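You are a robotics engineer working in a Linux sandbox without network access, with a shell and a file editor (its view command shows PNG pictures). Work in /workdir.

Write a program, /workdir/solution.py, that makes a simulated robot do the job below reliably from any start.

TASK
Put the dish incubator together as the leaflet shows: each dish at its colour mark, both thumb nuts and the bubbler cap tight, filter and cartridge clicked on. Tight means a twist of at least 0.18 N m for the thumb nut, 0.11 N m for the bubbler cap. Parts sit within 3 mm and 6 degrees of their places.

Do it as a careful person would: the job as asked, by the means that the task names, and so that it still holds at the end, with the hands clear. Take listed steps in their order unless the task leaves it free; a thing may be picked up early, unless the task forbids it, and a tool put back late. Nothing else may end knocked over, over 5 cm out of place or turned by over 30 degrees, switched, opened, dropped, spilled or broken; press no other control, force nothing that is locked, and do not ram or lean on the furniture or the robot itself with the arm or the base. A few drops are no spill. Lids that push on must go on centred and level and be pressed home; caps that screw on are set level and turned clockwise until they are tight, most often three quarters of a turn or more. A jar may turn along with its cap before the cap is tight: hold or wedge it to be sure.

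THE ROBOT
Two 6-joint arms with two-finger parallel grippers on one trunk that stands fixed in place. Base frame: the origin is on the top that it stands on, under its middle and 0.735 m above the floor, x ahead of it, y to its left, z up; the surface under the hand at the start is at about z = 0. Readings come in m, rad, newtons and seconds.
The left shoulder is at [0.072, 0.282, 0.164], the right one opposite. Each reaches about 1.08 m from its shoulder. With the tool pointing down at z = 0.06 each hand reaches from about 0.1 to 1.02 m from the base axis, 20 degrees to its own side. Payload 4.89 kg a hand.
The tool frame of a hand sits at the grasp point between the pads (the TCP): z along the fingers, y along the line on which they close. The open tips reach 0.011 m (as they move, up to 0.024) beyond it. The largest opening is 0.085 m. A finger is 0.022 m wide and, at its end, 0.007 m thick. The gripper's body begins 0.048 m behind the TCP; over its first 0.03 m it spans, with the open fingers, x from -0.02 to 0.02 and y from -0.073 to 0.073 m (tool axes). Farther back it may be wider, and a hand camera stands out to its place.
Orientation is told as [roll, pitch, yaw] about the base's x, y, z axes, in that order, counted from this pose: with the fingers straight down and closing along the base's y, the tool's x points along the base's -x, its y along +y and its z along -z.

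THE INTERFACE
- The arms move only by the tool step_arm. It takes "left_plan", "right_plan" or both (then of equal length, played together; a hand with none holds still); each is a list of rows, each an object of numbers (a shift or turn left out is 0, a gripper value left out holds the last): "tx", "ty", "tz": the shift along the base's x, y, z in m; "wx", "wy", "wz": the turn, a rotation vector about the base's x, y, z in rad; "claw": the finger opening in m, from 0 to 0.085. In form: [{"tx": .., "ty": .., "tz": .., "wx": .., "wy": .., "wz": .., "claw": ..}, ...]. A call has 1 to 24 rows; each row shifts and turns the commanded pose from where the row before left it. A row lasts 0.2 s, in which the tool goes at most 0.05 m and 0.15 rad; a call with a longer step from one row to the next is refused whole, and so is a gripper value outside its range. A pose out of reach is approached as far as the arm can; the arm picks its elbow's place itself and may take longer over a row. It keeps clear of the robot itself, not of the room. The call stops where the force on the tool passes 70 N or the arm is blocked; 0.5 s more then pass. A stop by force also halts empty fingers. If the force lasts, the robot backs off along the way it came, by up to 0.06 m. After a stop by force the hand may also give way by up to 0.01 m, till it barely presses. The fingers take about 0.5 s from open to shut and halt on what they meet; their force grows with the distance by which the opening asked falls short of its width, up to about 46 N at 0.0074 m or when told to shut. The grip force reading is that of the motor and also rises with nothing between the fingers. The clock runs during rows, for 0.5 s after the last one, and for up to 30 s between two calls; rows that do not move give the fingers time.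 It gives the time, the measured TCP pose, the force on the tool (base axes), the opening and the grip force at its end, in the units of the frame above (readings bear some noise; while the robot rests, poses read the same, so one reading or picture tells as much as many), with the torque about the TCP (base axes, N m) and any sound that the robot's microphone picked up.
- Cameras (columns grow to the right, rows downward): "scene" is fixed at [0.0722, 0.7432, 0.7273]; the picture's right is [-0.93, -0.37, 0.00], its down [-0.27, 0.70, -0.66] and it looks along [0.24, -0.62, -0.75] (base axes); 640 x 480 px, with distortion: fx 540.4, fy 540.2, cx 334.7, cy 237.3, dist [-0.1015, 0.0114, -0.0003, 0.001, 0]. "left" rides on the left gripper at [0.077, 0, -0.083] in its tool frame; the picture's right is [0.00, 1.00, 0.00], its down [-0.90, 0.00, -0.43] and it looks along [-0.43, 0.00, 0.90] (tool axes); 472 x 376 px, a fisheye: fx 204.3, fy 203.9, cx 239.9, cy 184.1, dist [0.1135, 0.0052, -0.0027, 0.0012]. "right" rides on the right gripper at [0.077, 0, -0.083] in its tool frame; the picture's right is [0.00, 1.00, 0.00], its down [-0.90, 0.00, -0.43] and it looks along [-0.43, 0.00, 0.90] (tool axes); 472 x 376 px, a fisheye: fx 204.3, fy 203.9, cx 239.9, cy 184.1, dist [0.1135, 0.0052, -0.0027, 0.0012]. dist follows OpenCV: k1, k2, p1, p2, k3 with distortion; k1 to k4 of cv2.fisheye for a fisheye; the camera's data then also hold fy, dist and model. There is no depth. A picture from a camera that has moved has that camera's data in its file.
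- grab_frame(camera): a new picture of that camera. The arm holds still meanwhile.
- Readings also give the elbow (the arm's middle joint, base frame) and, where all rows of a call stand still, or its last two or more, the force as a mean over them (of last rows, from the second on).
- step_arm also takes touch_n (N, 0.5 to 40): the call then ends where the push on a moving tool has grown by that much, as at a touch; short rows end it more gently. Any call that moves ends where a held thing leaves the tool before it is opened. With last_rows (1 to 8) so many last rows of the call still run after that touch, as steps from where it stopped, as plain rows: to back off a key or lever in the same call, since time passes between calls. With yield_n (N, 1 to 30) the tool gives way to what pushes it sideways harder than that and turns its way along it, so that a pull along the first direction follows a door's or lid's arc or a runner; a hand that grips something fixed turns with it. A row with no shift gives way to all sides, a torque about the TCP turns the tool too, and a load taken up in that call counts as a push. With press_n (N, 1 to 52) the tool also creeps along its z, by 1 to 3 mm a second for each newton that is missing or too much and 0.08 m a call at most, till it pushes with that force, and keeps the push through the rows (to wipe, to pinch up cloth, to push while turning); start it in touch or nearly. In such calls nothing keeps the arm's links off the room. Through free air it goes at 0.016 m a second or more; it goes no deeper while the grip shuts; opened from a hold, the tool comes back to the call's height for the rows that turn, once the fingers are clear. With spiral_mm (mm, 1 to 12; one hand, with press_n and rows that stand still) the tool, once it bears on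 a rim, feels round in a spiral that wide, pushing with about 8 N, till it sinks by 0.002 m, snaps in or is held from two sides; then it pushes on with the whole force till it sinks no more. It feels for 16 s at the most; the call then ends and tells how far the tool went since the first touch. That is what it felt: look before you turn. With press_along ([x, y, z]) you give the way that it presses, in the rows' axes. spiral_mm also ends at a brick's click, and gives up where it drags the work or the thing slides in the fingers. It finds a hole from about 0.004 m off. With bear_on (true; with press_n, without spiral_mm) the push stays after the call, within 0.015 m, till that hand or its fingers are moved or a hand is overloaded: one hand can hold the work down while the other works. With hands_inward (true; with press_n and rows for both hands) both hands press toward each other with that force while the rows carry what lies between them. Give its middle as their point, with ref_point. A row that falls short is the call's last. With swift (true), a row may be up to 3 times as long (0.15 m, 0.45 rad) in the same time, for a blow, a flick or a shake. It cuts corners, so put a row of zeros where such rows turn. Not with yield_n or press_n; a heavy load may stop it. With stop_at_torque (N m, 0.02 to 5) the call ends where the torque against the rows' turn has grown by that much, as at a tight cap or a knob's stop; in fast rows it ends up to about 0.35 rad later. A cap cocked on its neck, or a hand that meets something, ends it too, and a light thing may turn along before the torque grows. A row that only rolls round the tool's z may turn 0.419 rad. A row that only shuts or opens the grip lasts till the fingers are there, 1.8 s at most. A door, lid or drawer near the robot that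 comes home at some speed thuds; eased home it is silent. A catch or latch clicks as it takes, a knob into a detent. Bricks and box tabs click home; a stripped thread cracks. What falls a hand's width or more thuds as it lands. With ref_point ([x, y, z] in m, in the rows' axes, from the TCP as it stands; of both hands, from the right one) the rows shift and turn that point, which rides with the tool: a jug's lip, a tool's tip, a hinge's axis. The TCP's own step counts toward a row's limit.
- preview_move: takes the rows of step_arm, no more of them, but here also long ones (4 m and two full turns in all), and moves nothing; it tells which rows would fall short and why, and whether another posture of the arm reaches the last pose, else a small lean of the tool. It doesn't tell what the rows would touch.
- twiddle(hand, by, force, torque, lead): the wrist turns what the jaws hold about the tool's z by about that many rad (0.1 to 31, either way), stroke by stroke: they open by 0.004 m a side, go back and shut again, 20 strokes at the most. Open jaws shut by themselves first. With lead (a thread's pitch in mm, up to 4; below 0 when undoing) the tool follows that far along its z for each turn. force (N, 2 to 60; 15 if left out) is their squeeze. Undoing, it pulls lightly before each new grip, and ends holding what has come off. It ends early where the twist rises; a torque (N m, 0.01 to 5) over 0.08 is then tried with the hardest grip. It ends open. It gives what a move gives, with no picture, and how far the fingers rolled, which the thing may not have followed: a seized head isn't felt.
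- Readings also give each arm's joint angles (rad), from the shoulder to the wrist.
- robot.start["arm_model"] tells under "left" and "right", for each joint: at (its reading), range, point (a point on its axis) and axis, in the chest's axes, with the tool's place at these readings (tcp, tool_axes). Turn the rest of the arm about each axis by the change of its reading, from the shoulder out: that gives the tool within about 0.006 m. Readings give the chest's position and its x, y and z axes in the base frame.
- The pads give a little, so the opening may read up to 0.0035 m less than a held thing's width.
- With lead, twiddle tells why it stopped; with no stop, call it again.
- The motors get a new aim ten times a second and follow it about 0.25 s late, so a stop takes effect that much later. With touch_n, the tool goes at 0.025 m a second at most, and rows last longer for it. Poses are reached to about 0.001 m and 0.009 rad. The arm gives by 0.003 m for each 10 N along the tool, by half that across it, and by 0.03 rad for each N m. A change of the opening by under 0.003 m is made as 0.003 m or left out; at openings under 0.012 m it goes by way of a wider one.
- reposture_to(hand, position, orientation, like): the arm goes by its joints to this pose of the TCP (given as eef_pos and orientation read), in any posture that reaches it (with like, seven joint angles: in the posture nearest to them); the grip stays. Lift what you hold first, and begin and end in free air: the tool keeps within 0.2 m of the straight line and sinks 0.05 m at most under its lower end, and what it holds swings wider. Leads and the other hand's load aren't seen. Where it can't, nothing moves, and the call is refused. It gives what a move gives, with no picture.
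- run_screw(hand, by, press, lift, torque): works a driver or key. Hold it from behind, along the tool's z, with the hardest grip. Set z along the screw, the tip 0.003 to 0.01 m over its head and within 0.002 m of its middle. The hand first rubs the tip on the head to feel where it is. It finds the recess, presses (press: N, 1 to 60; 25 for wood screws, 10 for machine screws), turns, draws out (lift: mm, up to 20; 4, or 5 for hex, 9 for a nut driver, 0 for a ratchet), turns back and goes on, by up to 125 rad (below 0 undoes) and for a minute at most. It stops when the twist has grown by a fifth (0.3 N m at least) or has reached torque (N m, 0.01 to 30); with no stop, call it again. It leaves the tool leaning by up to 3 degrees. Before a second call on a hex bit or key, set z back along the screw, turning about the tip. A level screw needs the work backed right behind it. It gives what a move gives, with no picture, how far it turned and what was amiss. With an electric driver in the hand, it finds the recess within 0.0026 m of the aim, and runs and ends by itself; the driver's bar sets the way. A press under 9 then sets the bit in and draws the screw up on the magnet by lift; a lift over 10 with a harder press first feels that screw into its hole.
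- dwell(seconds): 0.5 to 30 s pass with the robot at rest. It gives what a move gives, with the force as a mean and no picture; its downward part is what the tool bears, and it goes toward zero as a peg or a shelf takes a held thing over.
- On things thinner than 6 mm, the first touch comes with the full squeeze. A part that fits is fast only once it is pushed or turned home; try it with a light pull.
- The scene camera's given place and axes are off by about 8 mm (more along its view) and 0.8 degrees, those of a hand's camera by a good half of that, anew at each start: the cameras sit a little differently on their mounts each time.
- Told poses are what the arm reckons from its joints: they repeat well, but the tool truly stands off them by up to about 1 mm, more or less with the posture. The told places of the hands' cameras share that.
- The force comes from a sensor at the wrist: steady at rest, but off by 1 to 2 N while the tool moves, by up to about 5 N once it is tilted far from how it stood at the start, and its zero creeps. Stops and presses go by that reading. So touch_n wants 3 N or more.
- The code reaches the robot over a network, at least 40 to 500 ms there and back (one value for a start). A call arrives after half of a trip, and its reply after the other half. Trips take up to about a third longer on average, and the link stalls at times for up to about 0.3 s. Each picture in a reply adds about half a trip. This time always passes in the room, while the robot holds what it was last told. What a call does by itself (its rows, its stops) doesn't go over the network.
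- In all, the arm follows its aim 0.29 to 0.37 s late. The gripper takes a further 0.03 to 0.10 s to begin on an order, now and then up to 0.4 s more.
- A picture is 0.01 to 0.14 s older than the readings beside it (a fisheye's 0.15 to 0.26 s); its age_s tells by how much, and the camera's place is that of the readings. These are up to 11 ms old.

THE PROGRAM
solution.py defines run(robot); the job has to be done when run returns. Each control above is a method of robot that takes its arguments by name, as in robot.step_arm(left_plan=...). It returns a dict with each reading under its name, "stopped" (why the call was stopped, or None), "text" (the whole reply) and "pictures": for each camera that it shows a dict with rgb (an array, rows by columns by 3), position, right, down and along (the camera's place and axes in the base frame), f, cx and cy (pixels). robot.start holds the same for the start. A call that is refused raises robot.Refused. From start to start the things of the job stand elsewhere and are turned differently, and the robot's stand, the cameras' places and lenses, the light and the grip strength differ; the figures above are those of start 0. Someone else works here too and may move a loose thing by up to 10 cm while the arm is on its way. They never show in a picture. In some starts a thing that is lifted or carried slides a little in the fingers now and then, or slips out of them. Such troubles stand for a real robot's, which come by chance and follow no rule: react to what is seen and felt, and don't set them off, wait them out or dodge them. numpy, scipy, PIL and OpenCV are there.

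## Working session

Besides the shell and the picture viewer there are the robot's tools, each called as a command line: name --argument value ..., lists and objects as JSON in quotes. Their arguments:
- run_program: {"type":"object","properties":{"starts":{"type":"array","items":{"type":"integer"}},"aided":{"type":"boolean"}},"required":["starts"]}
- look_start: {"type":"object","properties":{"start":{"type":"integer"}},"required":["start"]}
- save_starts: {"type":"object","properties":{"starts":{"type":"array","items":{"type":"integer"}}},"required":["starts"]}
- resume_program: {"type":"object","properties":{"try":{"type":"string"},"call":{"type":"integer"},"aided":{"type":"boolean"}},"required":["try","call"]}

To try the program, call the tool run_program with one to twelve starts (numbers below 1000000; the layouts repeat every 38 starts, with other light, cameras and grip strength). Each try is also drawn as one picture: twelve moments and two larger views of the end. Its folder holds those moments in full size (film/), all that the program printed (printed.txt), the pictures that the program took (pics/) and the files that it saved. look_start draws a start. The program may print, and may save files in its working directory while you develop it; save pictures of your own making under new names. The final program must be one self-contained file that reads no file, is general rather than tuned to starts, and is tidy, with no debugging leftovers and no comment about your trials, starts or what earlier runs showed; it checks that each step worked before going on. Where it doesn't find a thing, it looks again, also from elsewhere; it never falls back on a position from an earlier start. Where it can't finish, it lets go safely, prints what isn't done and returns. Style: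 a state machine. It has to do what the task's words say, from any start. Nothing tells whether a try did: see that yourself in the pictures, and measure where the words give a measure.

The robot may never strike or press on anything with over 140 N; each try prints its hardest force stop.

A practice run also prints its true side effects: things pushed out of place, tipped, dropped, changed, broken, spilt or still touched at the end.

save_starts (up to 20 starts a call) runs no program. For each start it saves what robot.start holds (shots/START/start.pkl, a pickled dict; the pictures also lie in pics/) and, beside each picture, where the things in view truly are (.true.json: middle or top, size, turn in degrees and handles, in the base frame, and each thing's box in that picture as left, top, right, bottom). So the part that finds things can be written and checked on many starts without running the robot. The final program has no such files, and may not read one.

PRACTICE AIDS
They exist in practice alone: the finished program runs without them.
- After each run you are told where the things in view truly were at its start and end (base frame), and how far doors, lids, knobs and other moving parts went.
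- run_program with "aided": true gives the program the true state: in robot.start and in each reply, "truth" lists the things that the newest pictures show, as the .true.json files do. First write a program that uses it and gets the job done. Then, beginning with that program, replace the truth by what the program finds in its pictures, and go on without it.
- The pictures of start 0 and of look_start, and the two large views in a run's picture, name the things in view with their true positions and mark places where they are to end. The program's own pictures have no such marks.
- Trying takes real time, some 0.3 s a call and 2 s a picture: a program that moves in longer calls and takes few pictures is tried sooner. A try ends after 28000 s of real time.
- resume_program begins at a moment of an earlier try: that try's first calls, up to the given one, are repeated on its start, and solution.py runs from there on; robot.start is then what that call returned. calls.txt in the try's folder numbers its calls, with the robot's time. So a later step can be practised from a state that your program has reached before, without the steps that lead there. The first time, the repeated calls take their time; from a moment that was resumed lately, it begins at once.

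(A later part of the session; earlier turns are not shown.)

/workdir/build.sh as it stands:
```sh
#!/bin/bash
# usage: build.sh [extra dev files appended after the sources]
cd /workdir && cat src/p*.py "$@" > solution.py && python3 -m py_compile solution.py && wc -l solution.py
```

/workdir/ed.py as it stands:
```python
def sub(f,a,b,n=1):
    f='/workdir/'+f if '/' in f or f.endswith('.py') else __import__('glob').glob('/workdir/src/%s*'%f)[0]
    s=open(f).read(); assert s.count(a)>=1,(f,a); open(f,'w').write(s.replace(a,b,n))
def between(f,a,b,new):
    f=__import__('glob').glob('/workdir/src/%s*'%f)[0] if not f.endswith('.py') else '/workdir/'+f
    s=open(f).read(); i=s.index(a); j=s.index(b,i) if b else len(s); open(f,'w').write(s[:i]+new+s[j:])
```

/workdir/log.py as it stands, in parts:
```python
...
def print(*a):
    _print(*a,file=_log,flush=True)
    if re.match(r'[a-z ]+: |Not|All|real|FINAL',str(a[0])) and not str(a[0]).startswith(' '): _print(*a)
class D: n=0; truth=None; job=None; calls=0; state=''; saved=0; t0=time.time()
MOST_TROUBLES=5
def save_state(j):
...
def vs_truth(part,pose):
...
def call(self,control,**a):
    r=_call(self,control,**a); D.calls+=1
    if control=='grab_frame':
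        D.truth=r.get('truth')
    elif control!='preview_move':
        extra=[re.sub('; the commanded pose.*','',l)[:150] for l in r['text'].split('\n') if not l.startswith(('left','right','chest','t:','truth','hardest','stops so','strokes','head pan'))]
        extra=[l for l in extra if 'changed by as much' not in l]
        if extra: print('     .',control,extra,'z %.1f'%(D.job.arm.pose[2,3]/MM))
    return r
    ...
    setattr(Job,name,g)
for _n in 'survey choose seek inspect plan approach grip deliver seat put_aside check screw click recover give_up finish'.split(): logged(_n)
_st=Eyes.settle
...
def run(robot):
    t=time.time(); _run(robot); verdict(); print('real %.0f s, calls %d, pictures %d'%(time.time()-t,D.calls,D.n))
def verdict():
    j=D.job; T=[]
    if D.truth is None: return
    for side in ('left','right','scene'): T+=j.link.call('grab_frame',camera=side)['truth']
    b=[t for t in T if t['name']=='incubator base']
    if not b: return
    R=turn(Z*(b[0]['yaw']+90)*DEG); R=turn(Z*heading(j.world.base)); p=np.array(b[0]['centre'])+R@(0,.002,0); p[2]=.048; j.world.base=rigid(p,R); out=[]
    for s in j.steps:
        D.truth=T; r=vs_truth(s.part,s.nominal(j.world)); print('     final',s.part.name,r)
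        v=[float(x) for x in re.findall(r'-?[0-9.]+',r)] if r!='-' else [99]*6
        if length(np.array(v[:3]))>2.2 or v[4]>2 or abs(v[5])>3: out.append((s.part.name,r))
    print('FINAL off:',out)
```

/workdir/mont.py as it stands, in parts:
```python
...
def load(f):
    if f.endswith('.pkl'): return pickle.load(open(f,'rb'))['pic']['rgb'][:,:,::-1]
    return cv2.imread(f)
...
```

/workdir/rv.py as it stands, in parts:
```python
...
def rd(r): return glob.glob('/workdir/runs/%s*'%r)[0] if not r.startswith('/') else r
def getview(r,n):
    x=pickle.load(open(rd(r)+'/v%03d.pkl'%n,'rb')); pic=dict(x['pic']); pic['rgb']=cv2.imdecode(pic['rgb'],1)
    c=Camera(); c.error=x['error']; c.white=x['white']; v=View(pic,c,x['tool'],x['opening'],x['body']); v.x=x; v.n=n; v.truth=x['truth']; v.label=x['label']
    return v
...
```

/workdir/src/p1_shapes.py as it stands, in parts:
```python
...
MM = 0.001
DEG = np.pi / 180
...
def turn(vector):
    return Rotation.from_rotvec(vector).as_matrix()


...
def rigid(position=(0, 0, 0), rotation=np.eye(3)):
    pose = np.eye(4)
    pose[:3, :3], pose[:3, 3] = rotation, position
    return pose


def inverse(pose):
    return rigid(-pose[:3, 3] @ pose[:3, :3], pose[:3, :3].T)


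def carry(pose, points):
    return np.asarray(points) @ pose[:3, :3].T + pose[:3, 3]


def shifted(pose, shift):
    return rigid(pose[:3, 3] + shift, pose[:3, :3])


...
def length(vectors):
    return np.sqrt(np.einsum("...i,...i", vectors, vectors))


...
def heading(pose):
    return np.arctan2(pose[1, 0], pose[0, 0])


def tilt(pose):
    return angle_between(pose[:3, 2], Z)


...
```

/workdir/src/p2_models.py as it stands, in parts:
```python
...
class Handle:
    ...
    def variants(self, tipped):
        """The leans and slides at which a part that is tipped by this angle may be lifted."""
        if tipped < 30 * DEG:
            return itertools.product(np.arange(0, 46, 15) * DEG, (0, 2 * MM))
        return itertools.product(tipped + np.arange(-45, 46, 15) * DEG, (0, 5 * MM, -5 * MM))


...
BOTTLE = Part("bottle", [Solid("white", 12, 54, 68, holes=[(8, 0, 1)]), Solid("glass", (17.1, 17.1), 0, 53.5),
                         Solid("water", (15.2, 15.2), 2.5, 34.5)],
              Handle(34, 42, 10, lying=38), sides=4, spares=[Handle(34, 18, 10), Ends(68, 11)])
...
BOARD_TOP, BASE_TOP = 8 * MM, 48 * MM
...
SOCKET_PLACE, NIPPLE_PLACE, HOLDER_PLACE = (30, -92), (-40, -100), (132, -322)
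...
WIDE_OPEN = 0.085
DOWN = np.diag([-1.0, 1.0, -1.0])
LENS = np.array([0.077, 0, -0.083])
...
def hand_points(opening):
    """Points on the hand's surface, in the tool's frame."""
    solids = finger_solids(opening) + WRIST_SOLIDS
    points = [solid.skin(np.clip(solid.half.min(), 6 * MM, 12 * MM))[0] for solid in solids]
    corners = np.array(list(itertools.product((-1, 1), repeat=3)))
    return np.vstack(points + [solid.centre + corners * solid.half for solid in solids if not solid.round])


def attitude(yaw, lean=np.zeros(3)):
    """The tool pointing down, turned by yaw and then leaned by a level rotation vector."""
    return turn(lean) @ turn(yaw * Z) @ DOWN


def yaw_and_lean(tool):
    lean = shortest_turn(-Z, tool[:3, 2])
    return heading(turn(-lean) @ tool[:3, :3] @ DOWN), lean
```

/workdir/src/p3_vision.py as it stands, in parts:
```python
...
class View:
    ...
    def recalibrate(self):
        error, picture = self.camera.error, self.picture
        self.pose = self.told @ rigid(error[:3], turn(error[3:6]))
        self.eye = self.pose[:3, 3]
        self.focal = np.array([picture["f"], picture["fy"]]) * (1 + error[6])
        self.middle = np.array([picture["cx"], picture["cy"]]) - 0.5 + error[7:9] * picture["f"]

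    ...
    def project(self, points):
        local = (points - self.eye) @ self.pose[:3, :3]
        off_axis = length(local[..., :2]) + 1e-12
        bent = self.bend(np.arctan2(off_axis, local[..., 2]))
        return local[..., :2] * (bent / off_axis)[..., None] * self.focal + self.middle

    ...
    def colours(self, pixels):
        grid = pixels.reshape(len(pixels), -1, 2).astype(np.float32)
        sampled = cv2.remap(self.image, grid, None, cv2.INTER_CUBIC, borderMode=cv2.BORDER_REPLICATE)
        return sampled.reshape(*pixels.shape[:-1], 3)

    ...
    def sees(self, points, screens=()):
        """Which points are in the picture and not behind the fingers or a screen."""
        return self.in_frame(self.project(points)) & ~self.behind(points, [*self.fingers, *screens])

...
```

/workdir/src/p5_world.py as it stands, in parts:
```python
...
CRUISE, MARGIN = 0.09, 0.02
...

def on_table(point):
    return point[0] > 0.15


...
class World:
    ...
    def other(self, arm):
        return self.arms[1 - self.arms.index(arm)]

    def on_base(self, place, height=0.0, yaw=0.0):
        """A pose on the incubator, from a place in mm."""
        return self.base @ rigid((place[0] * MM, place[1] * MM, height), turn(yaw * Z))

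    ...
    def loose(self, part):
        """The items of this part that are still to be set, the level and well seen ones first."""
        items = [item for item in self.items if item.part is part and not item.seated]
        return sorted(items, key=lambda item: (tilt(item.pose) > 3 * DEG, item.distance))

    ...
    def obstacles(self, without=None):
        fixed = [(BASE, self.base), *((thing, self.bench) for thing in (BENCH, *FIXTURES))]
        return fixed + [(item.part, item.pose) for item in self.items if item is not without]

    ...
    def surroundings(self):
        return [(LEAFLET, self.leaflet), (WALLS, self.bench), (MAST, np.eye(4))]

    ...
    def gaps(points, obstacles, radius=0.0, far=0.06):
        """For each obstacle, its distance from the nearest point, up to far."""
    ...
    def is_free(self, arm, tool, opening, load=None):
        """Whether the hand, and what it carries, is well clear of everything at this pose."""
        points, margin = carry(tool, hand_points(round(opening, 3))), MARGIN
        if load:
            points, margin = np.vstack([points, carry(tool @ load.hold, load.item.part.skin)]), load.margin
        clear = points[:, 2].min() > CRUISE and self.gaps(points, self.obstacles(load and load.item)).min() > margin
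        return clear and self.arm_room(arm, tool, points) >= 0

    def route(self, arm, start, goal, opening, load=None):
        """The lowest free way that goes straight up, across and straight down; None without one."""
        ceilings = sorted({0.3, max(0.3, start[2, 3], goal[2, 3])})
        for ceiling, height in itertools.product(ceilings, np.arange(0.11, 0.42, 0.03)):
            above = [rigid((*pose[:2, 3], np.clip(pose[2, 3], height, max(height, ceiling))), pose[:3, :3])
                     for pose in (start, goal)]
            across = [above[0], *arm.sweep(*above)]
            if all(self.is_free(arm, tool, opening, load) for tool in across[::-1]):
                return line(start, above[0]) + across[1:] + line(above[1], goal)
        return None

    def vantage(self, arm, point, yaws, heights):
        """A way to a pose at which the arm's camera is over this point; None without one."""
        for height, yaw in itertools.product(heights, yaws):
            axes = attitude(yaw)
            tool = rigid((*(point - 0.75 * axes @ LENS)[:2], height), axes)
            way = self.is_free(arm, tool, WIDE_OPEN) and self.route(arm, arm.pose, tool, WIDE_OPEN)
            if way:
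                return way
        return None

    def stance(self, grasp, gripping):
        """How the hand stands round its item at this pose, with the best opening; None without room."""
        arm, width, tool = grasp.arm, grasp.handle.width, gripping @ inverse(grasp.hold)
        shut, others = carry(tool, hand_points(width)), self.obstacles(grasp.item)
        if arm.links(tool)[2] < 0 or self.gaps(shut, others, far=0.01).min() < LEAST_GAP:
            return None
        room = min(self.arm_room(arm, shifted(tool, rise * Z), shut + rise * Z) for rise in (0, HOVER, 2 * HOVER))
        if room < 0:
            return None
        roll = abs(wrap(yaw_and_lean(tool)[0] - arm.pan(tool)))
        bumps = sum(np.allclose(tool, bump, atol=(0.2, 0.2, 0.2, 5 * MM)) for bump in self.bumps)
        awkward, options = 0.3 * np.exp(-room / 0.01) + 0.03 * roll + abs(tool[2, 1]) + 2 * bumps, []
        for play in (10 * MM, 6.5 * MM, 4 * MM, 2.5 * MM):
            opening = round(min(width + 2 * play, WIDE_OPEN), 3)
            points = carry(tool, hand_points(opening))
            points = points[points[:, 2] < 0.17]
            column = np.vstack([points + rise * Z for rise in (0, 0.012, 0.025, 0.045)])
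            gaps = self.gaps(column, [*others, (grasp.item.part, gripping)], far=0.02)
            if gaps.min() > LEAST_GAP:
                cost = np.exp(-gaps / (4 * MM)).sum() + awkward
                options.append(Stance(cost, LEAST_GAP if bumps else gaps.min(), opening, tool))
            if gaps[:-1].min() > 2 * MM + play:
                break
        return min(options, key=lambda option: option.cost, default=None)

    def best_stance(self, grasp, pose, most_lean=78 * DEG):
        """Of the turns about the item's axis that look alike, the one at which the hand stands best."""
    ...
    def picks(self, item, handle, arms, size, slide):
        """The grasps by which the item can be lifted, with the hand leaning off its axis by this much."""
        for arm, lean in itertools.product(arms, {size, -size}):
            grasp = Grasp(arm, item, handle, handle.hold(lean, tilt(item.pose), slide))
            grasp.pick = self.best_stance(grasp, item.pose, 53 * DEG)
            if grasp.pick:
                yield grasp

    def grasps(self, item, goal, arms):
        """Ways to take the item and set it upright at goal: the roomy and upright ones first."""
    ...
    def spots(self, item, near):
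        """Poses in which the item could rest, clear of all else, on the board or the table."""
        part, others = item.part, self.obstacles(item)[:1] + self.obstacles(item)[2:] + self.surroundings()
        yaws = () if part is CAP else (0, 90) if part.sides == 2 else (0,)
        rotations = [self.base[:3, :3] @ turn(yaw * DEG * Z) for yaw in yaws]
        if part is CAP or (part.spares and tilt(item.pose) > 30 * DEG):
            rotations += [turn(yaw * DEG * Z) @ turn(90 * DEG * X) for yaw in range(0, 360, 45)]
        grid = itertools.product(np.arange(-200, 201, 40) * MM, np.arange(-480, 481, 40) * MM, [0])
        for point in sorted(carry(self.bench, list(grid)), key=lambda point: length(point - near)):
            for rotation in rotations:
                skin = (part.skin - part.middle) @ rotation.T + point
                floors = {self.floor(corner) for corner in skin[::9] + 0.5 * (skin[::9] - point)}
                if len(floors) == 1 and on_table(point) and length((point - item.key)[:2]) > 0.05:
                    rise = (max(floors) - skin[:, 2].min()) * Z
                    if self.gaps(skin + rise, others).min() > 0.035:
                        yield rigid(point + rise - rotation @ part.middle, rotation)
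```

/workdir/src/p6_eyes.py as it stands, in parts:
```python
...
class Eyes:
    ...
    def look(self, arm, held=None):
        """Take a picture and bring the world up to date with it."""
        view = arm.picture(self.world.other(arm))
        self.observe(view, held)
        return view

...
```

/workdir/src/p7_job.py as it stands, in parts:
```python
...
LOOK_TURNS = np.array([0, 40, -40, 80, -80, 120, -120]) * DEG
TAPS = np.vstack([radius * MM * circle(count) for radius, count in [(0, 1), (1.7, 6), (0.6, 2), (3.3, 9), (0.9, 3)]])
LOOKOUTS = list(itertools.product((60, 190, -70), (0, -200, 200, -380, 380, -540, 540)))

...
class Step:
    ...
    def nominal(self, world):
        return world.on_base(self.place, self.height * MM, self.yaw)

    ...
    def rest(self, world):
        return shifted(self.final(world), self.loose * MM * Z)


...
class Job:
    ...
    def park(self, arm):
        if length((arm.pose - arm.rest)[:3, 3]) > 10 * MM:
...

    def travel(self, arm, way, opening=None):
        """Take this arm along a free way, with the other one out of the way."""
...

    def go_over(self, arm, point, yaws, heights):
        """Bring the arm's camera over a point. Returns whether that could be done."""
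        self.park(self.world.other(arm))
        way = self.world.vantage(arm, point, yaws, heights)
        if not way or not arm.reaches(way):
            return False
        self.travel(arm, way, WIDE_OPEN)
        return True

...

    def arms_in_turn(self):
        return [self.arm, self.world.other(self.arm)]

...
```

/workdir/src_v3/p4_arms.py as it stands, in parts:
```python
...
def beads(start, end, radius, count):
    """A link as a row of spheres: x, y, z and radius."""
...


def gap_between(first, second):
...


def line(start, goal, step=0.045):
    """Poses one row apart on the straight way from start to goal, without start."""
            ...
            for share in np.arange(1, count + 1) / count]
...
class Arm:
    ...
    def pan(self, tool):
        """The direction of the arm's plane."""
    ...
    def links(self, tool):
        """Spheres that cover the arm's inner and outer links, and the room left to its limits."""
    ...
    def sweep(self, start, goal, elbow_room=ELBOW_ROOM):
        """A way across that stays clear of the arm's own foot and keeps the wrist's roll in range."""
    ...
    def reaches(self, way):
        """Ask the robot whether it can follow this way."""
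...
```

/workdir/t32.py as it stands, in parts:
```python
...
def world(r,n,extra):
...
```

View /workdir/view/a.png

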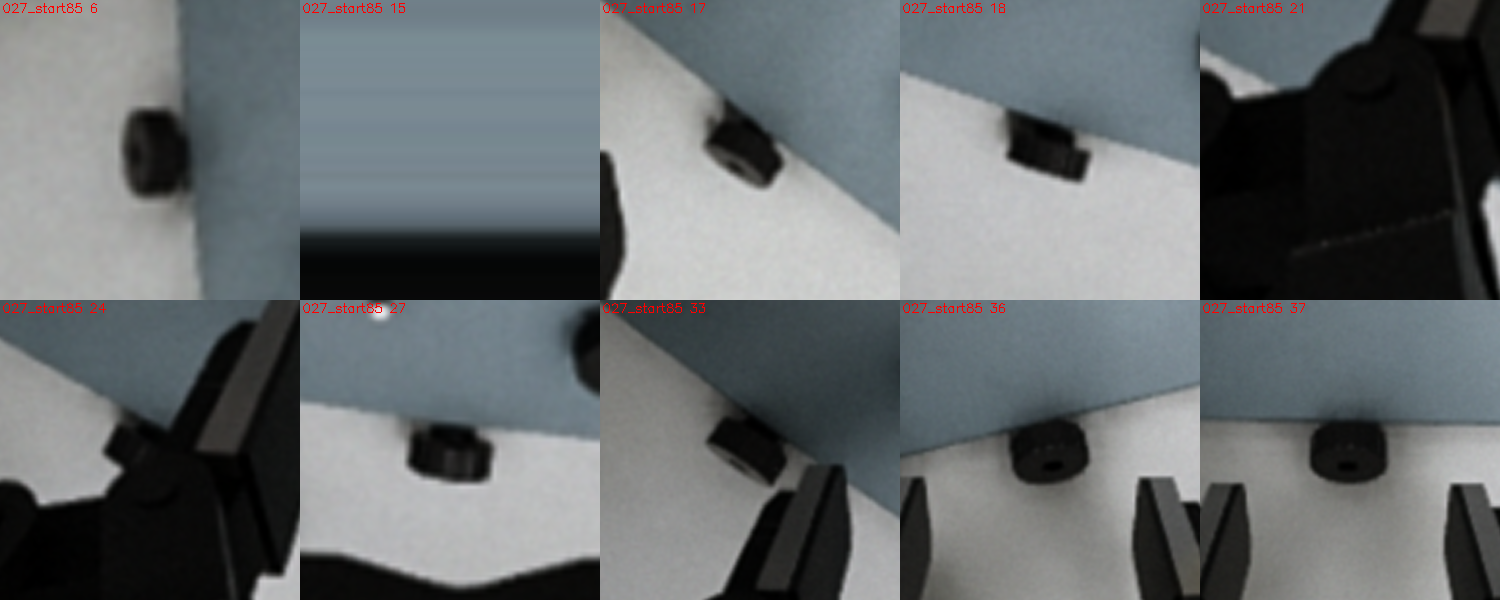

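```bash
cd /workdir && python3 - <<'E'
from ed import *
between('p5','    def vantage(','    def stance(','''    def vantage(self, arm, point, yaws, heights, asides=(0,)):
        """A way to a pose at which the arm's camera is over this point, or this far aside; None without one."""
        for height, yaw, aside in itertools.product(heights, yaws, asides):
            axes = attitude(yaw)
            tool = rigid((*(point - axes @ (0.75 * LENS + aside * Y))[:2], height), axes)
            inner = arm.links(tool)[0]
            in_sight = gap_between(beads(carry(tool, LENS), point, 0.02, 8), inner) > 0
            way = in_sight and self.is_free(arm, tool, WIDE_OPEN) and self.route(arm, arm.pose, tool, WIDE_OPEN)
            if way:
                return way
        return None

''')
sub('p5','grasp.pick = self.best_stance(grasp, item.pose, 53 * DEG)','grasp.pick = self.best_stance(grasp, item.pose, (62 if tilt(item.pose) < 30 * DEG else 53) * DEG)')
sub('p2','np.arange(0, 46, 15) * DEG, (0, 2 * MM))','np.arange(0, 61, 15) * DEG, (0, 2 * MM))')
between('p7','    def go_over(','    def arms_in_turn','''    def go_over(self, arm, point, yaws, heights, asides=(0,)):
        """Bring the arm's camera over a point. Returns whether that could be done."""
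        way = self.world.vantage(arm, point, yaws, heights, asides)
        if way:
            self.park(self.world.other(arm))
        if not way or not arm.reaches(way):
            return False
        self.travel(arm, way, WIDE_OPEN)
        return True

    def look_at(self, point, heights, side=0):
        """Look at a point from above with whichever arm can, from another side at each new try."""
        arms = sorted(self.arms, key=lambda arm: (arm is not self.arm) * 0.15 + length(arm.shoulder - point))
        for aside, arm in itertools.product((0, 0.07, 0.14), arms):
            yaws = arm.pan(rigid(point, DOWN)) + np.roll(LOOK_TURNS, -self.troubles[self.step] - side)
            if self.go_over(arm, point, yaws, heights, {aside, -aside}):
                return self.eyes.look(arm)
        return None

''')
sub('p7','product((60, 190, -70), (0,','product((60, 190, -70, -170), (0,')
E
./build.sh; python3 t32.py | head -4
cat > t35.py <<'E'
from t32 import *
w=world('025_start53',2,0); it=w.loose(BOTTLE)[0]; print([a.shoulder/MM for a in w.arms],carry(inverse(w.base),it.key)/MM)
def la(point,heights):
    for aside,arm in itertools.product((0,.07,.14),w.arms):
        t=time.time(); way=w.vantage(arm,point,arm.pan(rigid(point,DOWN))+LOOK_TURNS,heights,{aside,-aside})
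        if way: return arm.side,aside,way[-1][:3,3]/MM,yaw_and_lean(way[-1])[0]/DEG,length(carry(way[-1],LENS)-it.key)
print(la(carry(it.pose,it.part.middle),(.14,.17,.2)))
for p in LOOKOUTS:
    t=time.time(); print(p,w.on_base(p)[:2,3]/MM,la(w.on_base(p)[:3,3],(.22,.28,.34)),round(time.time()-t,1))
E
python3 t35.py
```

```text
1999 solution.py
bottle grasps ['right w34 lean 60/60 gap 9.9 NOROUTE NOON', 'right w34 lean 60/60 gap 9.9 NOROUTE NOON'] 1.4
bottle detours ['right w34 lean 60/60 gap 9.9 NOROUTE NOON', 'right w34 lean 60/60 gap 9.9 NOROUTE NOON', 'right w34 lean 60/60 gap 9.9 NOROUTE NOON'] 1.8
bottle grasps [] 0.0
bottle detours ['right w34 lean 30/30 gap 5.5 route on', 'right w34 lean 30/30 gap 5.5 route on', 'right w34 lean 30/30 gap 5.5 route on'] 5.4
[array([ 59.9, 420. , 163.9]), array([  59.9, -420. ,  163.9])] [-163.2 -364.3   13. ]
('left', 0.14, array([ 168.6, -209.5,  140. ]), np.float64(-41.13425758070766), np.float64(0.21497572537381984))
(60, 0) [310.5  47.9] ('left', 0, array([355.5,  11.8, 220. ]), np.float64(-38.66975577949735), np.float64(0.49083860898733633)) 0.0
(60, -200) [ 279.2 -149.7] ('left', 0, array([ 311.2, -197.7,  220. ]), np.float64(-56.26737966809017), np.float64(0.36682202387734364)) 0.0
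(60, 200) [341.7 245.4] ('left', 0, array([398.9, 237.4, 220. ]), np.float64(-7.940474776573318), np.float64(0.6466503805881022)) 0.0
(60, -380) [ 251.  -327.5] ('left', 0, array([ 203.3, -360. ,  220. ]), np.float64(-145.65557994207535), np.float64(0.33889010678041886)) 0.3
(60, 380) [369.9 423.2] ('left', 0, array([421.7, 448.7, 220. ]), np.float64(26.195636223280804), np.float64(0.7994657668873774)) 0.0
(60, -540) [ 226.  -485.5] ('right', 0, array([ 263.2, -441.4,  220. ]), np.float64(49.83890960683159), np.float64(0.3754901337944995)) 0.3
(60, 540) [394.9 581.2] ('left', 0, array([434.5, 623.3, 220. ]), np.float64(46.820115594374656), np.float64(0.9448901121431331)) 0.0
(190, 0) [438.9  27.5] ('left', 0, array([487.9,  -2.9, 220. ]), np.float64(-31.786347003949228), np.float64(0.5561299930480581)) 0.0
(190, -200) [ 407.6 -170. ] ('left', 0, array([ 446.1, -213.1,  220. ]), np.float64(-48.20737964712104), np.float64(0.4518230067778117)) 0.0
(190, 200) [470.1 225.1] ('left', 0, array([527.3, 216.8, 220. ]), np.float64(-8.258103992309177), np.float64(0.6987207468699289)) 0.0
(190, -380) [ 379.4 -347.8] ('left', 0, array([ 433. , -326.3,  220. ]), np.float64(21.866584819112628), np.float64(0.4154385494840022)) 0.0
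(190, 380) [498.3 402.8] ('left', 0, array([553.9, 418.3, 220. ]), np.float64(15.541573789580243), np.float64(0.8446008431039833)) 0.0
(190, -540) [ 354.4 -505.8] ('right', 0, array([ 400. , -470.4,  220. ]), np.float64(37.84663918946529), np.float64(0.4585016020233962)) 0.0
(190, 540) [523.3 560.9] ('left', 0, array([571.8, 592.3, 220. ]), np.float64(32.96763116538834), np.float64(0.983866552786769)) 0.0
(-70, 0) [182.1  68.2] ('left', 0, array([219.4,  24.1, 220. ]), np.float64(-49.7625555718889), np.float64(0.45469473007094996)) 0.0
(-70, -200) [ 150.8 -129.3] ('left', 0, array([ 173.6, -182.4,  220. ]), np.float64(-66.68189948851347), np.float64(0.3131001414623445)) 0.0
(-70, 200) [213.3 265.7] ('left', 0, array([270.7, 258.5, 220. ]), np.float64(-7.141414468239663), np.float64(0.617835241768294)) 0.0
(-70, -380) [ 122.6 -307.1] ('left', 0, array([ 170.2, -339.8,  220. ]), np.float64(-34.49062691914316), np.float64(0.25371814358209316)) 0.0
(-70, 380) [241.5 443.5] ('left', 0, array([297.4, 457.9, 220. ]), np.float64(14.41006490729676), np.float64(0.7790165315773697)) 0.0
(-70, -540) [  97.6 -465.2] None 0.1
(-70, 540) [266.5 601.5] ('left', 0, array([285.9, 656. , 220. ]), np.float64(70.45613457959067), np.float64(0.9221846480833256)) 0.0
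(-170, 0) [83.3 83.8] ('left', 0, array([109.9,  32.6, 220. ]), np.float64(-62.588171914950614), np.float64(0.4506715230407741)) 0.0
(-170, -200) [  52.  -113.7] ('left', 0, array([  98.5, -147.9,  220. ]), np.float64(-36.30795488807236), np.float64(0.2984860700144521)) 0.1
(-170, 200) [114.6 281.4] ('left', 0, array([155.8, 240.9, 220. ]), np.float64(-44.423122407522584), np.float64(0.6246366129285963)) 0.0
(-170, -380) [  23.8 -291.5] ('left', 0.14, array([ 170.5, -329.3,  220. ]), np.float64(-82.05913547091424), np.float64(0.2742732039017488)) 0.2
(-170, 380) [142.7 459.2] ('right', 0.07, array([135.5, 368.7, 220. ]), np.float64(-44.11093161871836), np.float64(0.7414867045930182)) 0.1
(-170, -540) [  -1.2 -449.5] None 0.1
(-170, 540) [167.8 617.2] ('left', 0, array([159.8, 674.4, 220. ]), np.float64(97.91743554349596), np.float64(0.918302167651299)) 0.0
```

```bash
cd /workdir && cat > t35.py <<'E'
from t32 import *
w=world('025_start53',2,0); it=w.loose(BOTTLE)[0]
G=list(w.grasps(it,w.on_base(SOCKET_PLACE),w.arms)); g=G[0]; a=g.arm
def parts(t,op=.05,load=None):
    P=carry(t,hand_points(op)); inner,outer,room=a.links(t); hand=np.c_[P[::5],np.zeros(len(P[::5]))]; o=w.other(a); mv=np.vstack([hand,outer])
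    return np.round(np.array([room,gap_between(hand,inner)-.03,gap_between(mv,np.vstack(o.links(o.rest)[:2]))-.012,w.gaps(mv[:,:3],w.surroundings(),mv[:,3]).min()-.012,w.gaps(outer[:,:3],w.obstacles(),outer[:,3]).min()-.015,P[:,2].min()-CRUISE])/MM)
print(g.pick.tool, a.pan(g.pick.tool)/DEG, yaw_and_lean(g.pick.tool)[0]/DEG, g.place.tool, yaw_and_lean(g.place.tool)[0]/DEG)
for dx in (0,.05,.1,.15,.2,.25,.3):
    t=shifted(g.pick.tool,(dx,0,.11)); print(dx,parts(t),a.pan(t)/DEG)
for t in a.sweep(shifted(g.pick.tool,(0,0,.11)),shifted(g.place.tool,(0,0,.11))): print(t[:3,3]/MM,parts(t))
print()
for t in a.sweep(shifted(g.pick.tool,(0.2,0,.11)),shifted(g.place.tool,(0,0,.11))): print(t[:3,3]/MM,parts(t))
E
python3 t35.py
```

```text
[[ 0.2 -0.9  0.4  0. ]
 [-0.4 -0.5 -0.8 -0.3]
 [ 0.9  0.  -0.5  0.1]
 [ 0.   0.   0.   1. ]] 90.0668401067036 117.99999999999999 [[-0.5  0.2 -0.9  0.3]
 [ 0.1  1.   0.1 -0. ]
 [ 0.9  0.  -0.5  0.1]
 [ 0.   0.   0.   1. ]] -9.000000000000012
0 [198.  37. 261.  15.  45.  53.] 90.0668401067036
0.05 [181.  32. 251. -10.  45.  53.] 81.58655309088059
0.1 [167.  39. 247. -10.  45.  53.] 72.96801720430366
0.15 [157.  63. 249.  20.  45.  53.] 64.59491400370713
0.2 [152.  88. 259.  32.  45.  53.] 56.82121759809906
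0.25 [152. 121. 274.  48.  45.  53.] 49.88610916706817
0.3 [153. 160. 295.  48.  45.  53.] 43.883513940867545
[  15.9 -224.3  163.2] [231.  74. 229.  -8.  45.  53.]
[   7.9 -188.7  163.2] [264. 111. 197. -43.  45.  53.]
[  -0.1 -153.1  163.2] [298. 148. 168. -71.  45.  53.]
[  -8.1 -117.6  163.2] [311. 185. 139. -65.  45.  53.]
[   4.7 -114.2  165.3] [319. 187. 130. -89.  45.  52.]
[  17.4 -110.9  167.4] [316. 188. 123. -87.  45.  52.]
[  30.2 -107.6  169.5] [309. 190. 120. -67.  45.  53.]
[  43.  -104.3  171.6] [302. 193. 123. -66.  45.  54.]
[  55.7 -101.   173.6] [297. 196. 129. -63.  45.  56.]
[ 68.5 -97.7 175.7] [292. 195. 138. -43.  45.  58.]
[ 81.3 -94.4 177.8] [289. 194. 152. -19.  45.  60.]
[ 94.  -91.1 179.9] [287. 194. 168.   2.  45.  62.]
[106.8 -87.7 182. ] [286. 194. 186.  25.  45.  65.]
[119.6 -84.4 184.1] [286. 195. 206.  48.  45.  68.]
[132.4 -81.1 186.2] [287. 197. 228.  48.  45.  72.]
[145.1 -77.8 188.2] [290. 199. 237.  48.  45.  74.]
[157.9 -74.5 190.3] [293. 202. 240.  48.  45.  75.]
[170.7 -71.2 192.4] [298. 206. 246.  48.  45.  76.]
[183.4 -67.9 194.5] [304. 211. 253.  48.  45.  77.]
[196.2 -64.5 196.6] [311. 215. 262.  48.  45.  79.]
[209.  -61.2 198.7] [319. 220. 269.  48.  45.  80.]
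[221.8 -57.9 200.8] [315. 223. 274.  48.  45.  83.]
[234.5 -54.6 202.9] [305. 227. 281.  48.  45.  85.]
[247.3 -51.3 204.9] [294. 232. 287.  48.  45.  88.]
[260.1 -48.  207. ] [283. 234. 292.  48.  45.  92.]
[272.8 -44.7 209.1] [271. 235. 297.  48.  45.  96.]
[285.6 -41.4 211.2] [258. 236. 304.  48.  45. 101.]

[ 252.8 -231.6  163.2] [180. 127. 242.  48.  45.  53.]
[ 281.7 -203.4  163.2] [210. 167. 229.  48.  45.  53.]
[ 281.9 -196.4  165.3] [218. 173. 240.  48.  45.  52.]
[ 282.  -189.3  167.4] [227. 180. 248.  48.  45.  52.]
[ 282.2 -182.3  169.5] [236. 187. 258.  48.  45.  53.]
[ 282.4 -175.2  171.6] [245. 195. 269.  48.  45.  54.]
[ 282.5 -168.2  173.6] [254. 204. 280.  48.  45.  56.]
[ 282.7 -161.1  175.7] [263. 213. 291.  48.  45.  58.]
[ 282.9 -154.1  177.8] [272. 220. 303.  48.  45.  60.]
[ 283.1 -147.   179.9] [281. 227. 316.  48.  45.  62.]
[ 283.2 -140.   182. ] [290. 230. 312.  48.  45.  65.]
[ 283.4 -133.   184.1] [291. 227. 309.  48.  45.  68.]
[ 283.6 -125.9  186.2] [294. 225. 309.  48.  45.  72.]
[ 283.7 -118.9  188.2] [298. 224. 311.  48.  45.  74.]
[ 283.9 -111.8  190.3] [303. 224. 315.  48.  45.  75.]
[ 284.1 -104.8  192.4] [309. 224. 318.  48.  45.  76.]
[284.2 -97.7 194.5] [307. 226. 319.  48.  45.  77.]
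[284.4 -90.7 196.6] [300. 228. 321.  48.  45.  79.]
[284.6 -83.6 198.7] [293. 231. 324.  48.  45.  80.]
[284.8 -76.6 200.8] [287. 233. 325.  48.  45.  83.]
[284.9 -69.5 202.9] [281. 237. 323.  48.  45.  85.]
[285.1 -62.5 204.9] [275. 239. 318.  48.  45.  88.]
[285.3 -55.4 207. ] [269. 241. 313.  48.  45.  92.]
[285.4 -48.4 209.1] [264. 238. 308.  48.  45.  96.]
[285.6 -41.4 211.2] [258. 236. 304.  48.  45. 101.]
```

```bash
cd /workdir && python3 - <<'E'
from ed import *
between('p5','    def route(','    def vantage(','''    def route(self, arm, start, goal, opening, load=None):
        """The lowest free way that goes straight up, across and straight down; None without one."""
        def free(way):
            return all(self.is_free(arm, tool, opening, load) for tool in way)

        def way_out(pose):
            """From between the arm's foot and the mast, the hand has to come forward first."""
            ends = [rigid(pose[:3, 3] + (0.2, aside, 0), turn(swing * DEG * Z) @ pose[:3, :3])
                    for aside, swing in itertools.product((0, -0.04, 0.04), (0, -25, 25)) if not in_front(pose[:3, 3])]
            return [pose, *next(filter(free, (line(pose, end, 0.025) for end in ends)), [])]

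        ceilings = sorted({0.3, max(0.3, start[2, 3], goal[2, 3])})
        for ceiling, height in itertools.product(ceilings, np.arange(0.11, 0.42, 0.03)):
            above = [rigid((*pose[:2, 3], np.clip(pose[2, 3], height, max(height, ceiling))), pose[:3, :3])
                     for pose in (start, goal)]
            if not free(above):
                continue
            across = arm.sweep(*above)
            if not free(across):
                out, back = map(way_out, above)
                across = out[1:] + arm.sweep(out[-1], back[-1]) + back[-2::-1]
                if not free(across):
                    continue
            return line(start, above[0]) + across + line(above[1], goal)
        return None

''')
sub('p5','''def on_table(point):
    return''','''def in_front(point):
    """Whether the point is ahead of the mast and the arms' feet."""
    return''')
sub('p5','on_table(point) and','in_front(point) and')
E
grep -n on_table src/*.py; ./build.sh; python3 t32.py | head -4
```

```text
2015 solution.py
bottle grasps ['right w34 lean 60/60 gap 9.9 NOROUTE NOON', 'right w34 lean 60/60 gap 9.9 NOROUTE NOON'] 1.4
bottle detours ['right w34 lean 60/60 gap 9.9 NOROUTE NOON', 'right w34 lean 60/60 gap 9.9 NOROUTE NOON', 'right w34 lean 60/60 gap 9.9 NOROUTE NOON'] 2.7
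bottle grasps [] 0.0
bottle detours ['right w34 lean 30/30 gap 5.5 route on', 'right w34 lean 30/30 gap 5.5 route on', 'right w34 lean 30/30 gap 5.5 route on'] 5.7
```

```bash
cd /workdir && cat > t35.py <<'E'
from t32 import *
w=world('025_start53',2,0); it=w.loose(BOTTLE)[0]
G=list(w.grasps(it,w.on_base(SOCKET_PLACE),w.arms)); g=G[0]; a=g.arm
def parts(t,op=.05,load=None):
    P=carry(t,hand_points(op)); inner,outer,room=a.links(t); hand=np.c_[P[::5],np.zeros(len(P[::5]))]; o=w.other(a); mv=np.vstack([hand,outer])
    return np.round(np.array([room,gap_between(hand,inner)-.03,gap_between(mv,np.vstack(o.links(o.rest)[:2]))-.012,w.gaps(mv[:,:3],w.surroundings(),mv[:,3]).min()-.012,w.gaps(outer[:,:3],w.obstacles(),outer[:,3]).min()-.015,P[:,2].min()-CRUISE])/MM)
for h in (.14,.17,.2,.26,.32):
  pose=rigid((*g.pick.tool[:2,3],h),g.pick.tool[:3,:3])
  for aside,swing in itertools.product((0,-.04,-.08),(0,-25,-50,25)):
    end=rigid(pose[:3, 3] + (0.2, aside, 0), turn(swing * DEG * Z) @ pose[:3, :3])
    r=np.min([parts(t) for t in line(pose,end,.025)],0)
    if r.min()>-8: print(h,aside,swing,r)
E
python3 t35.py
```

```text
0.14 -0.04 0 [ 97.  22. 253.  -1.  45.  29.]
0.14 -0.08 -25 [123.   8. 250.  -5.  45.  29.]
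0.17 -0.08 -25 [142.   5. 258.  -7.  45.  59.]
```

```bash
cd /workdir && python3 - <<'E'
from ed import *
between('p5','            ends = [rigid(pose[:3, 3] + (0.2','            return [pose, *next','''            ends = [shifted(pose, (0.2, aside * MM, 0)) for aside in (0, -25, 25, -50, 50) if not in_front(pose[:3, 3])]
''')
sub('log.py',"plan approach","plan review approach")
between('log.py','def verdict():',None,'''def verdict():
    j=D.job; T={}
    if D.truth is None or not j.steps: return
    for t in D.seen+j.link.call('grab_frame',camera='scene')['truth']: T[t['name'],tuple(np.round(np.array(t['centre'])/.03))]=t
    T=list(T.values())
    b=[t for t in D.seen if 'base' in t['name']][-1:]
    if not b: return
    R=turn(Z*heading(j.world.base)); p=np.array(b[0]['centre'])+R@(0,.002,0); p[2]=.048; j.world.base=rigid(p,R); out=[]
    for s in j.steps:
        D.truth=T; r=vs_truth(s.part,s.nominal(j.world)); print('     final',s.part.name,r)
''')
sub('log.py',"D.truth=r.get('truth')","D.truth=r.get('truth'); D.seen=D.seen+(D.truth or [])")
sub('log.py',"class D: n=0;","class D: seen=[]; n=0;")
sub('log.py',"verdict(); print","print")
sub('log.py',"MOST_TROUBLES=5","MOST_TROUBLES=7")
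E
./build.sh log.py; python3 t32.py | head -4; tail -30 runs/027_start103/printed.txt
```

```text
2106 solution.py
bottle grasps ['right w34 lean 60/60 gap 9.9 NOROUTE NOON', 'right w34 lean 60/60 gap 9.9 NOROUTE NOON'] 1.1
bottle detours ['right w34 lean 60/60 gap 9.9 NOROUTE NOON', 'right w34 lean 60/60 gap 9.9 NOROUTE NOON', 'right w34 lean 60/60 gap 9.9 NOROUTE NOON'] 2.4
bottle grasps [] 0.0
bottle detours ['right w34 lean 30/30 gap 5.5 route on', 'right w34 lean 30/30 gap 5.5 route on', 'right w34 lean 30/30 gap 5.5 route on'] 6.0
bubbler cap: it does not go in
bubbler cap: it does not go in
All done.
real 2707 s, calls 367, pictures 58
```

```bash
cd /workdir && cat >> t35.py <<'E'
print()
for h in (.11,.14,.17,.2):
  pose=rigid((*g.pick.tool[:2,3],h),g.pick.tool[:3,:3])
  for aside in (-.03,-.04,-.05,-.06,-.07):
    W=line(pose,shifted(pose,(.2,aside,0)),.025)
    print(h,aside,np.min([parts(t) for t in W],0),[int(w.is_free(a,t,.05)) for t in [pose]+W],[int(w.is_free(a,t,.034,g)) for t in [pose]+W])
for t in a.sweep(rigid((*a.rest[:2,3],.3),DOWN),W[-1]): print(t[:3,3]/MM,parts(t))
E
python3 t35.py; ls runs/027_start103 | grep -v pkl; cat hist.py
```

```text
0.14 -0.04 0 [ 97.  22. 253.  -1.  45.  29.]
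0.14 -0.08 -25 [123.   8. 250.  -5.  45.  29.]
0.17 -0.08 -25 [142.   5. 258.  -7.  45.  59.]

0.11 -0.03 [ 91.  22. 244.  -4.  45.  -1.] [0, 0, 0, 0, 0, 0, 0, 0, 0, 0] [0, 0, 0, 0, 0, 0, 0, 0, 0, 0]
0.11 -0.04 [ 80.  19. 246.  -1.  45.  -1.] [0, 0, 0, 0, 0, 0, 0, 0, 0, 0] [0, 0, 0, 0, 0, 0, 0, 0, 0, 0]
0.11 -0.05 [ 68.  15. 247.   2.  45.  -1.] [0, 0, 0, 0, 0, 0, 0, 0, 0, 0] [0, 0, 0, 0, 0, 0, 0, 0, 0, 0]
0.11 -0.06 [ 57.  11. 248.   4.  45.  -1.] [0, 0, 0, 0, 0, 0, 0, 0, 0, 0] [0, 0, 0, 0, 0, 0, 0, 0, 0, 0]
0.11 -0.07 [ 45.   6. 249.   6.  45.  -1.] [0, 0, 0, 0, 0, 0, 0, 0, 0, 0] [0, 0, 0, 0, 0, 0, 0, 0, 0, 0]
0.14 -0.03 [107.  25. 251.  -4.  45.  29.] [1, 1, 0, 0, 0, 1, 1, 1, 1, 1] [0, 0, 0, 0, 0, 0, 0, 0, 0, 0]
0.14 -0.04 [ 97.  22. 253.  -1.  45.  29.] [1, 1, 1, 0, 1, 1, 1, 1, 1, 1] [0, 0, 0, 0, 0, 0, 0, 0, 0, 0]
0.14 -0.05 [ 86.  18. 254.  -4.  45.  29.] [1, 1, 1, 1, 1, 1, 1, 0, 0, 0] [0, 0, 0, 0, 0, 0, 0, 0, 0, 0]
0.14 -0.06 [ 75.  14. 255. -14.  45.  29.] [1, 1, 1, 1, 1, 1, 0, 0, 0, 0] [0, 0, 0, 0, 0, 0, 0, 0, 0, 0]
0.14 -0.07 [ 64.  10. 256. -25.  45.  29.] [1, 1, 1, 1, 1, 0, 0, 0, 0, 0] [0, 0, 0, 0, 0, 0, 0, 0, 0, 0]
0.17 -0.03 [126.  22. 259.  -9.  45.  59.] [1, 1, 0, 0, 0, 0, 0, 0, 0, 0] [1, 1, 0, 0, 0, 0, 0, 0, 0, 0]
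0.17 -0.04 [116.  19. 260. -19.  45.  59.] [1, 1, 1, 0, 1, 0, 0, 0, 0, 0] [1, 1, 1, 0, 1, 0, 0, 0, 0, 0]
0.17 -0.05 [106.  15. 261. -29.  45.  59.] [1, 1, 1, 1, 0, 0, 0, 0, 0, 0] [1, 1, 1, 1, 0, 0, 0, 0, 0, 0]
0.17 -0.06 [ 96.  11. 262. -40.  45.  59.] [1, 1, 1, 1, 0, 0, 0, 0, 0, 0] [1, 1, 1, 1, 0, 0, 0, 0, 0, 0]
0.17 -0.07 [ 85.   6. 264. -50.  45.  59.] [1, 1, 1, 0, 0, 0, 0, 0, 0, 0] [1, 1, 1, 0, 0, 0, 0, 0, 0, 0]
0.2 -0.03 [147.  27. 259. -29.  45.  89.] [1, 1, 0, 0, 0, 0, 0, 0, 0, 0] [1, 1, 0, 0, 0, 0, 0, 0, 0, 0]
0.2 -0.04 [137.  24. 261. -39.  45.  89.] [1, 1, 1, 0, 0, 0, 0, 0, 0, 0] [1, 1, 1, 0, 0, 0, 0, 0, 0, 0]
0.2 -0.05 [128.  20. 262. -49.  45.  89.] [1, 1, 1, 0, 0, 0, 0, 0, 0, 0] [1, 1, 1, 0, 0, 0, 0, 0, 0, 0]
0.2 -0.06 [118.  16. 263. -59.  45.  89.] [1, 1, 0, 0, 0, 0, 0, 0, 0, 0] [1, 1, 0, 0, 0, 0, 0, 0, 0, 0]
0.2 -0.07 [108.  12. 264. -69.  45.  89.] [1, 1, 0, 0, 0, 0, 0, 0, 0, 0] [1, 1, 0, 0, 0, 0, 0, 0, 0, 0]
[ 330.  -222.8  294.4] [184. 204. 369.  17.  45. 181.]
[ 330.1 -225.6  288.9] [182. 201. 364.  12.  45. 174.]
[ 330.2 -228.4  283.3] [181. 199. 358.   7.  45. 167.]
[ 330.3 -231.3  277.8] [180. 199. 354.   3.  45. 160.]
[ 330.4 -234.1  272.2] [181. 198. 350.  -0.  45. 152.]
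[ 330.5 -236.9  266.7] [183. 198. 347.  -3.  45. 145.]
[ 330.5 -239.7  261.1] [185. 197. 346.  -4.  45. 138.]
[ 330.6 -242.5  255.6] [189. 196. 346.  -5.  45. 131.]
[ 330.7 -245.3  250. ] [194. 196. 347.  -5.  45. 125.]
[ 330.8 -248.2  244.4] [199. 195. 350.  -4.  45. 119.]
[ 330.9 -251.   238.9] [205. 188. 354.  -1.  45. 113.]
[ 331.  -253.8  233.3] [199. 182. 359.   2.  45. 108.]
[ 331.1 -256.6  227.8] [193. 177. 365.   6.  45. 104.]
[ 331.2 -259.4  222.2] [187. 173. 355.  12.  45. 100.]
[ 331.3 -262.2  216.7] [182. 170. 345.  18.  45.  96.]
[ 331.4 -265.   211.1] [176. 168. 337.  26.  45.  94.]
[ 331.5 -267.9  205.6] [172. 167. 329.  35.  45.  91.]
[ 331.6 -270.7  200. ] [141. 164. 320.  44.  45.  89.]
[ 295.7 -290.4  200. ] [144. 125. 321.  10.  45.  89.]
[ 259.8 -310.1  200. ] [123.  87. 326. -28.  45.  89.]
[ 223.9 -329.9  200. ] [108.  51. 335. -67.  45.  89.]
calls.txt
film
film.png
log.txt
pics
printed.txt
solution.py
from rv import *
import re
import sys
r=sys.argv[1]; last={}
for f in sorted(glob.glob(rd(r)+'/v*.pkl')):
    x=pickle.load(open(f,'rb'))
    cur=sorted((t['name'][:12],np.round(np.array(t['centre'])*1000).astype(int).tolist(),int(t['tilt']),int(t['yaw'])) for t in x['truth'] if re.search(sys.argv[2],t['name']))
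    new=[c for c in cur if str(c) not in last]
    for c in cur: last[str(c)]=1
    if new: print(f[-7:-4],x['label'],x['part'],new)
```

```bash
cd /workdir; ls shots | tr '\n' ' '; python3 - <<'E'
import cv2,numpy as np,glob
ims=[cv2.imread(glob.glob('/workdir/shots/%d/pics/*scene.png'%s)[0]) for s in (15,7,32,0)]
cv2.imwrite('/workdir/view/a.png',np.vstack([np.hstack(ims[:2]),np.hstack(ims[2:])]))
E
```

```text
0 1 10 11 12 13 14 15 16 17 18 19 2 20 21 22 23 24 25 26 27 28 29 3 30 31 32 33 34 35 36 37 38 39 4 5 6 7 8 9 
```

View /workdir/view/a.png

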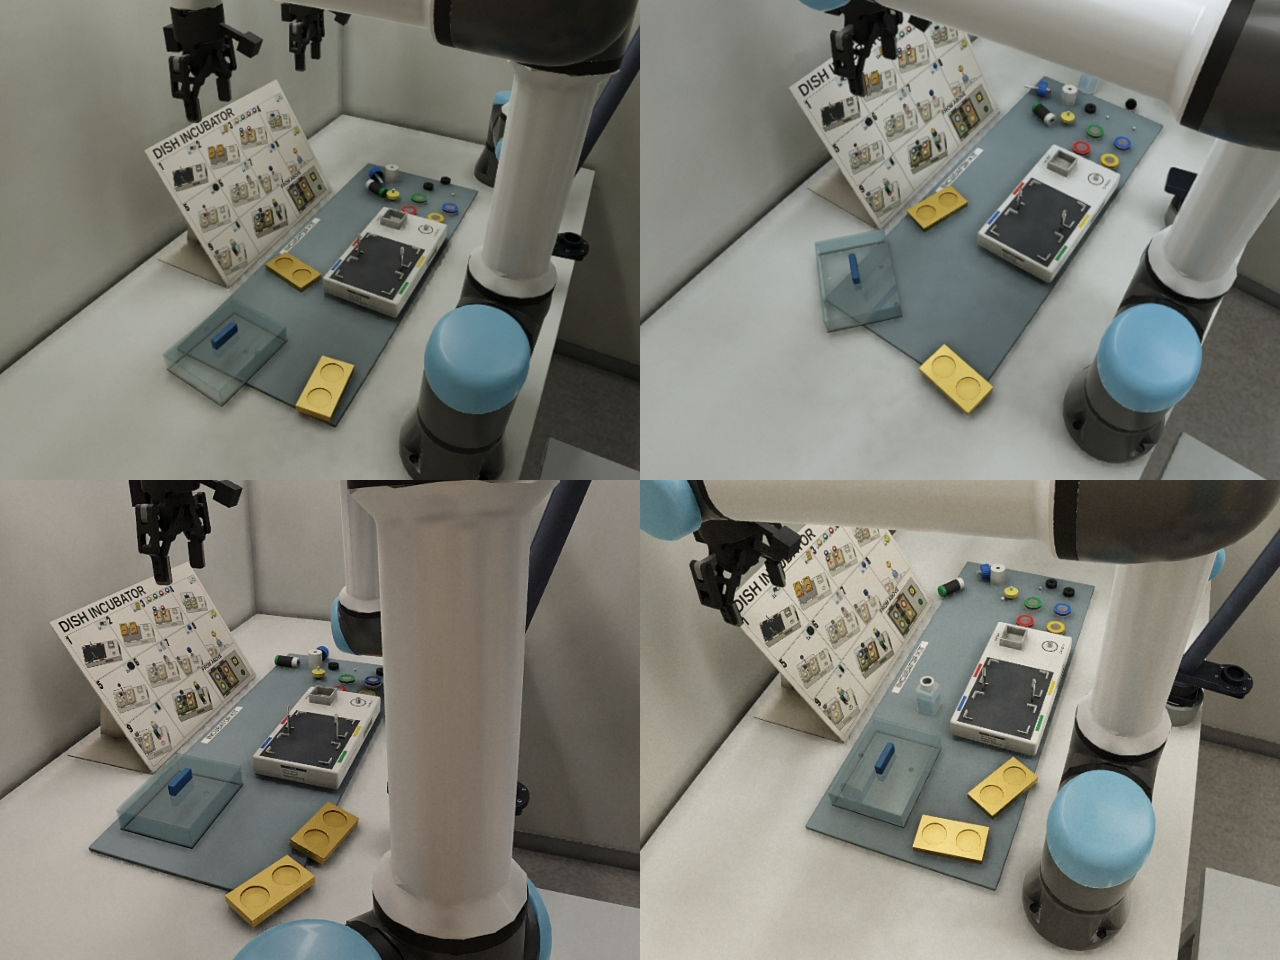

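```bash
cd /workdir && cat > t36.py <<'E'
from crops import *
rows=[];seen=set()
for r in sorted(glob.glob('runs/02[4-7]*')):
    r=r[5:]
    try: V=[getview(r,n) for n in (0,1)]; x=getview(r,12).x
    except Exception as e: continue
    if x.get('bench') is None: continue
    for v in V:
        for n in range(12,30):
            y=pickle.load(open(rd(r)+'/v%03d.pkl'%n,'rb'))
            if y['side']==v.x['side']: v.camera.error=y['error']; v.recalibrate(); break
    B=x['bench']; out=[]
    for ax,rng,al in ((1,np.arange(-950,-560,5),np.arange(-100,400,10)),(0,np.arange(350,740,5),np.r_[-600:-300:10,300:600:10])):
        P=np.zeros((len(rng),len(al),3)); P[...,ax]=rng[:,None]*MM; P[...,1-ax]=al*MM; P[...,2]=-BASE_TOP
        S=[]
        for v in V:
            W=carry(B,P); s=v.colours(v.project(W)).mean(-1); s[~v.sees(W.reshape(-1,3)).reshape(s.shape)]=np.nan; S.append(s)
        S=np.hstack(S); d=np.nanmedian(np.minimum(S[:-6],S[6:])-S[3:-3],1); k=np.nanargmax(d); d2=d.copy(); d2[max(0,k-4):k+5]=0
        out.append((int(rng[k+3]),round(float(d[k]),3),round(float(np.nanmax(d2)),3)))
        if ax==1: rows.append(np.nan_to_num(S))
    print(r,out,'bench',B[:2,3]/MM,round(heading(B)/DEG))
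im=np.vstack([np.hstack(rows[i:i+6]) for i in range(0,24,6)])
cv2.imwrite('view/a.png',cv2.resize(np.clip(im*220,0,255).astype(np.uint8),None,fx=2.4,fy=2.4))
E
python3 t36.py 2>&1 | grep -v -i warn
```

```text
024_start0 [(-670, 0.09, 0.0), (470, 0.107, 0.0)] bench [277.   85.1] 4
024_start3 [(-675, 0.142, 0.0), (465, 0.125, 0.0)] bench [250.5 -42.9] 12
025_start52 [(-675, 0.146, 0.0), (465, 0.143, 0.0)] bench [ 268.2 -120.4] 12
025_start53 [(-675, 0.179, 0.0), (465, 0.122, 0.0)] bench [251.7  57.9] -9
Traceback (most recent call last):
  File "/workdir/t36.py", line 10, in <module>
    y=pickle.load(open(rd(r)+'/v%03d.pkl'%n,'rb'))
                  ~~~~^^^^^^^^^^^^^^^^^^^^^^^^^^^
FileNotFoundError: [Errno 2] No such file or directory: '/workdir/runs/025_start54/v014.pkl'
```

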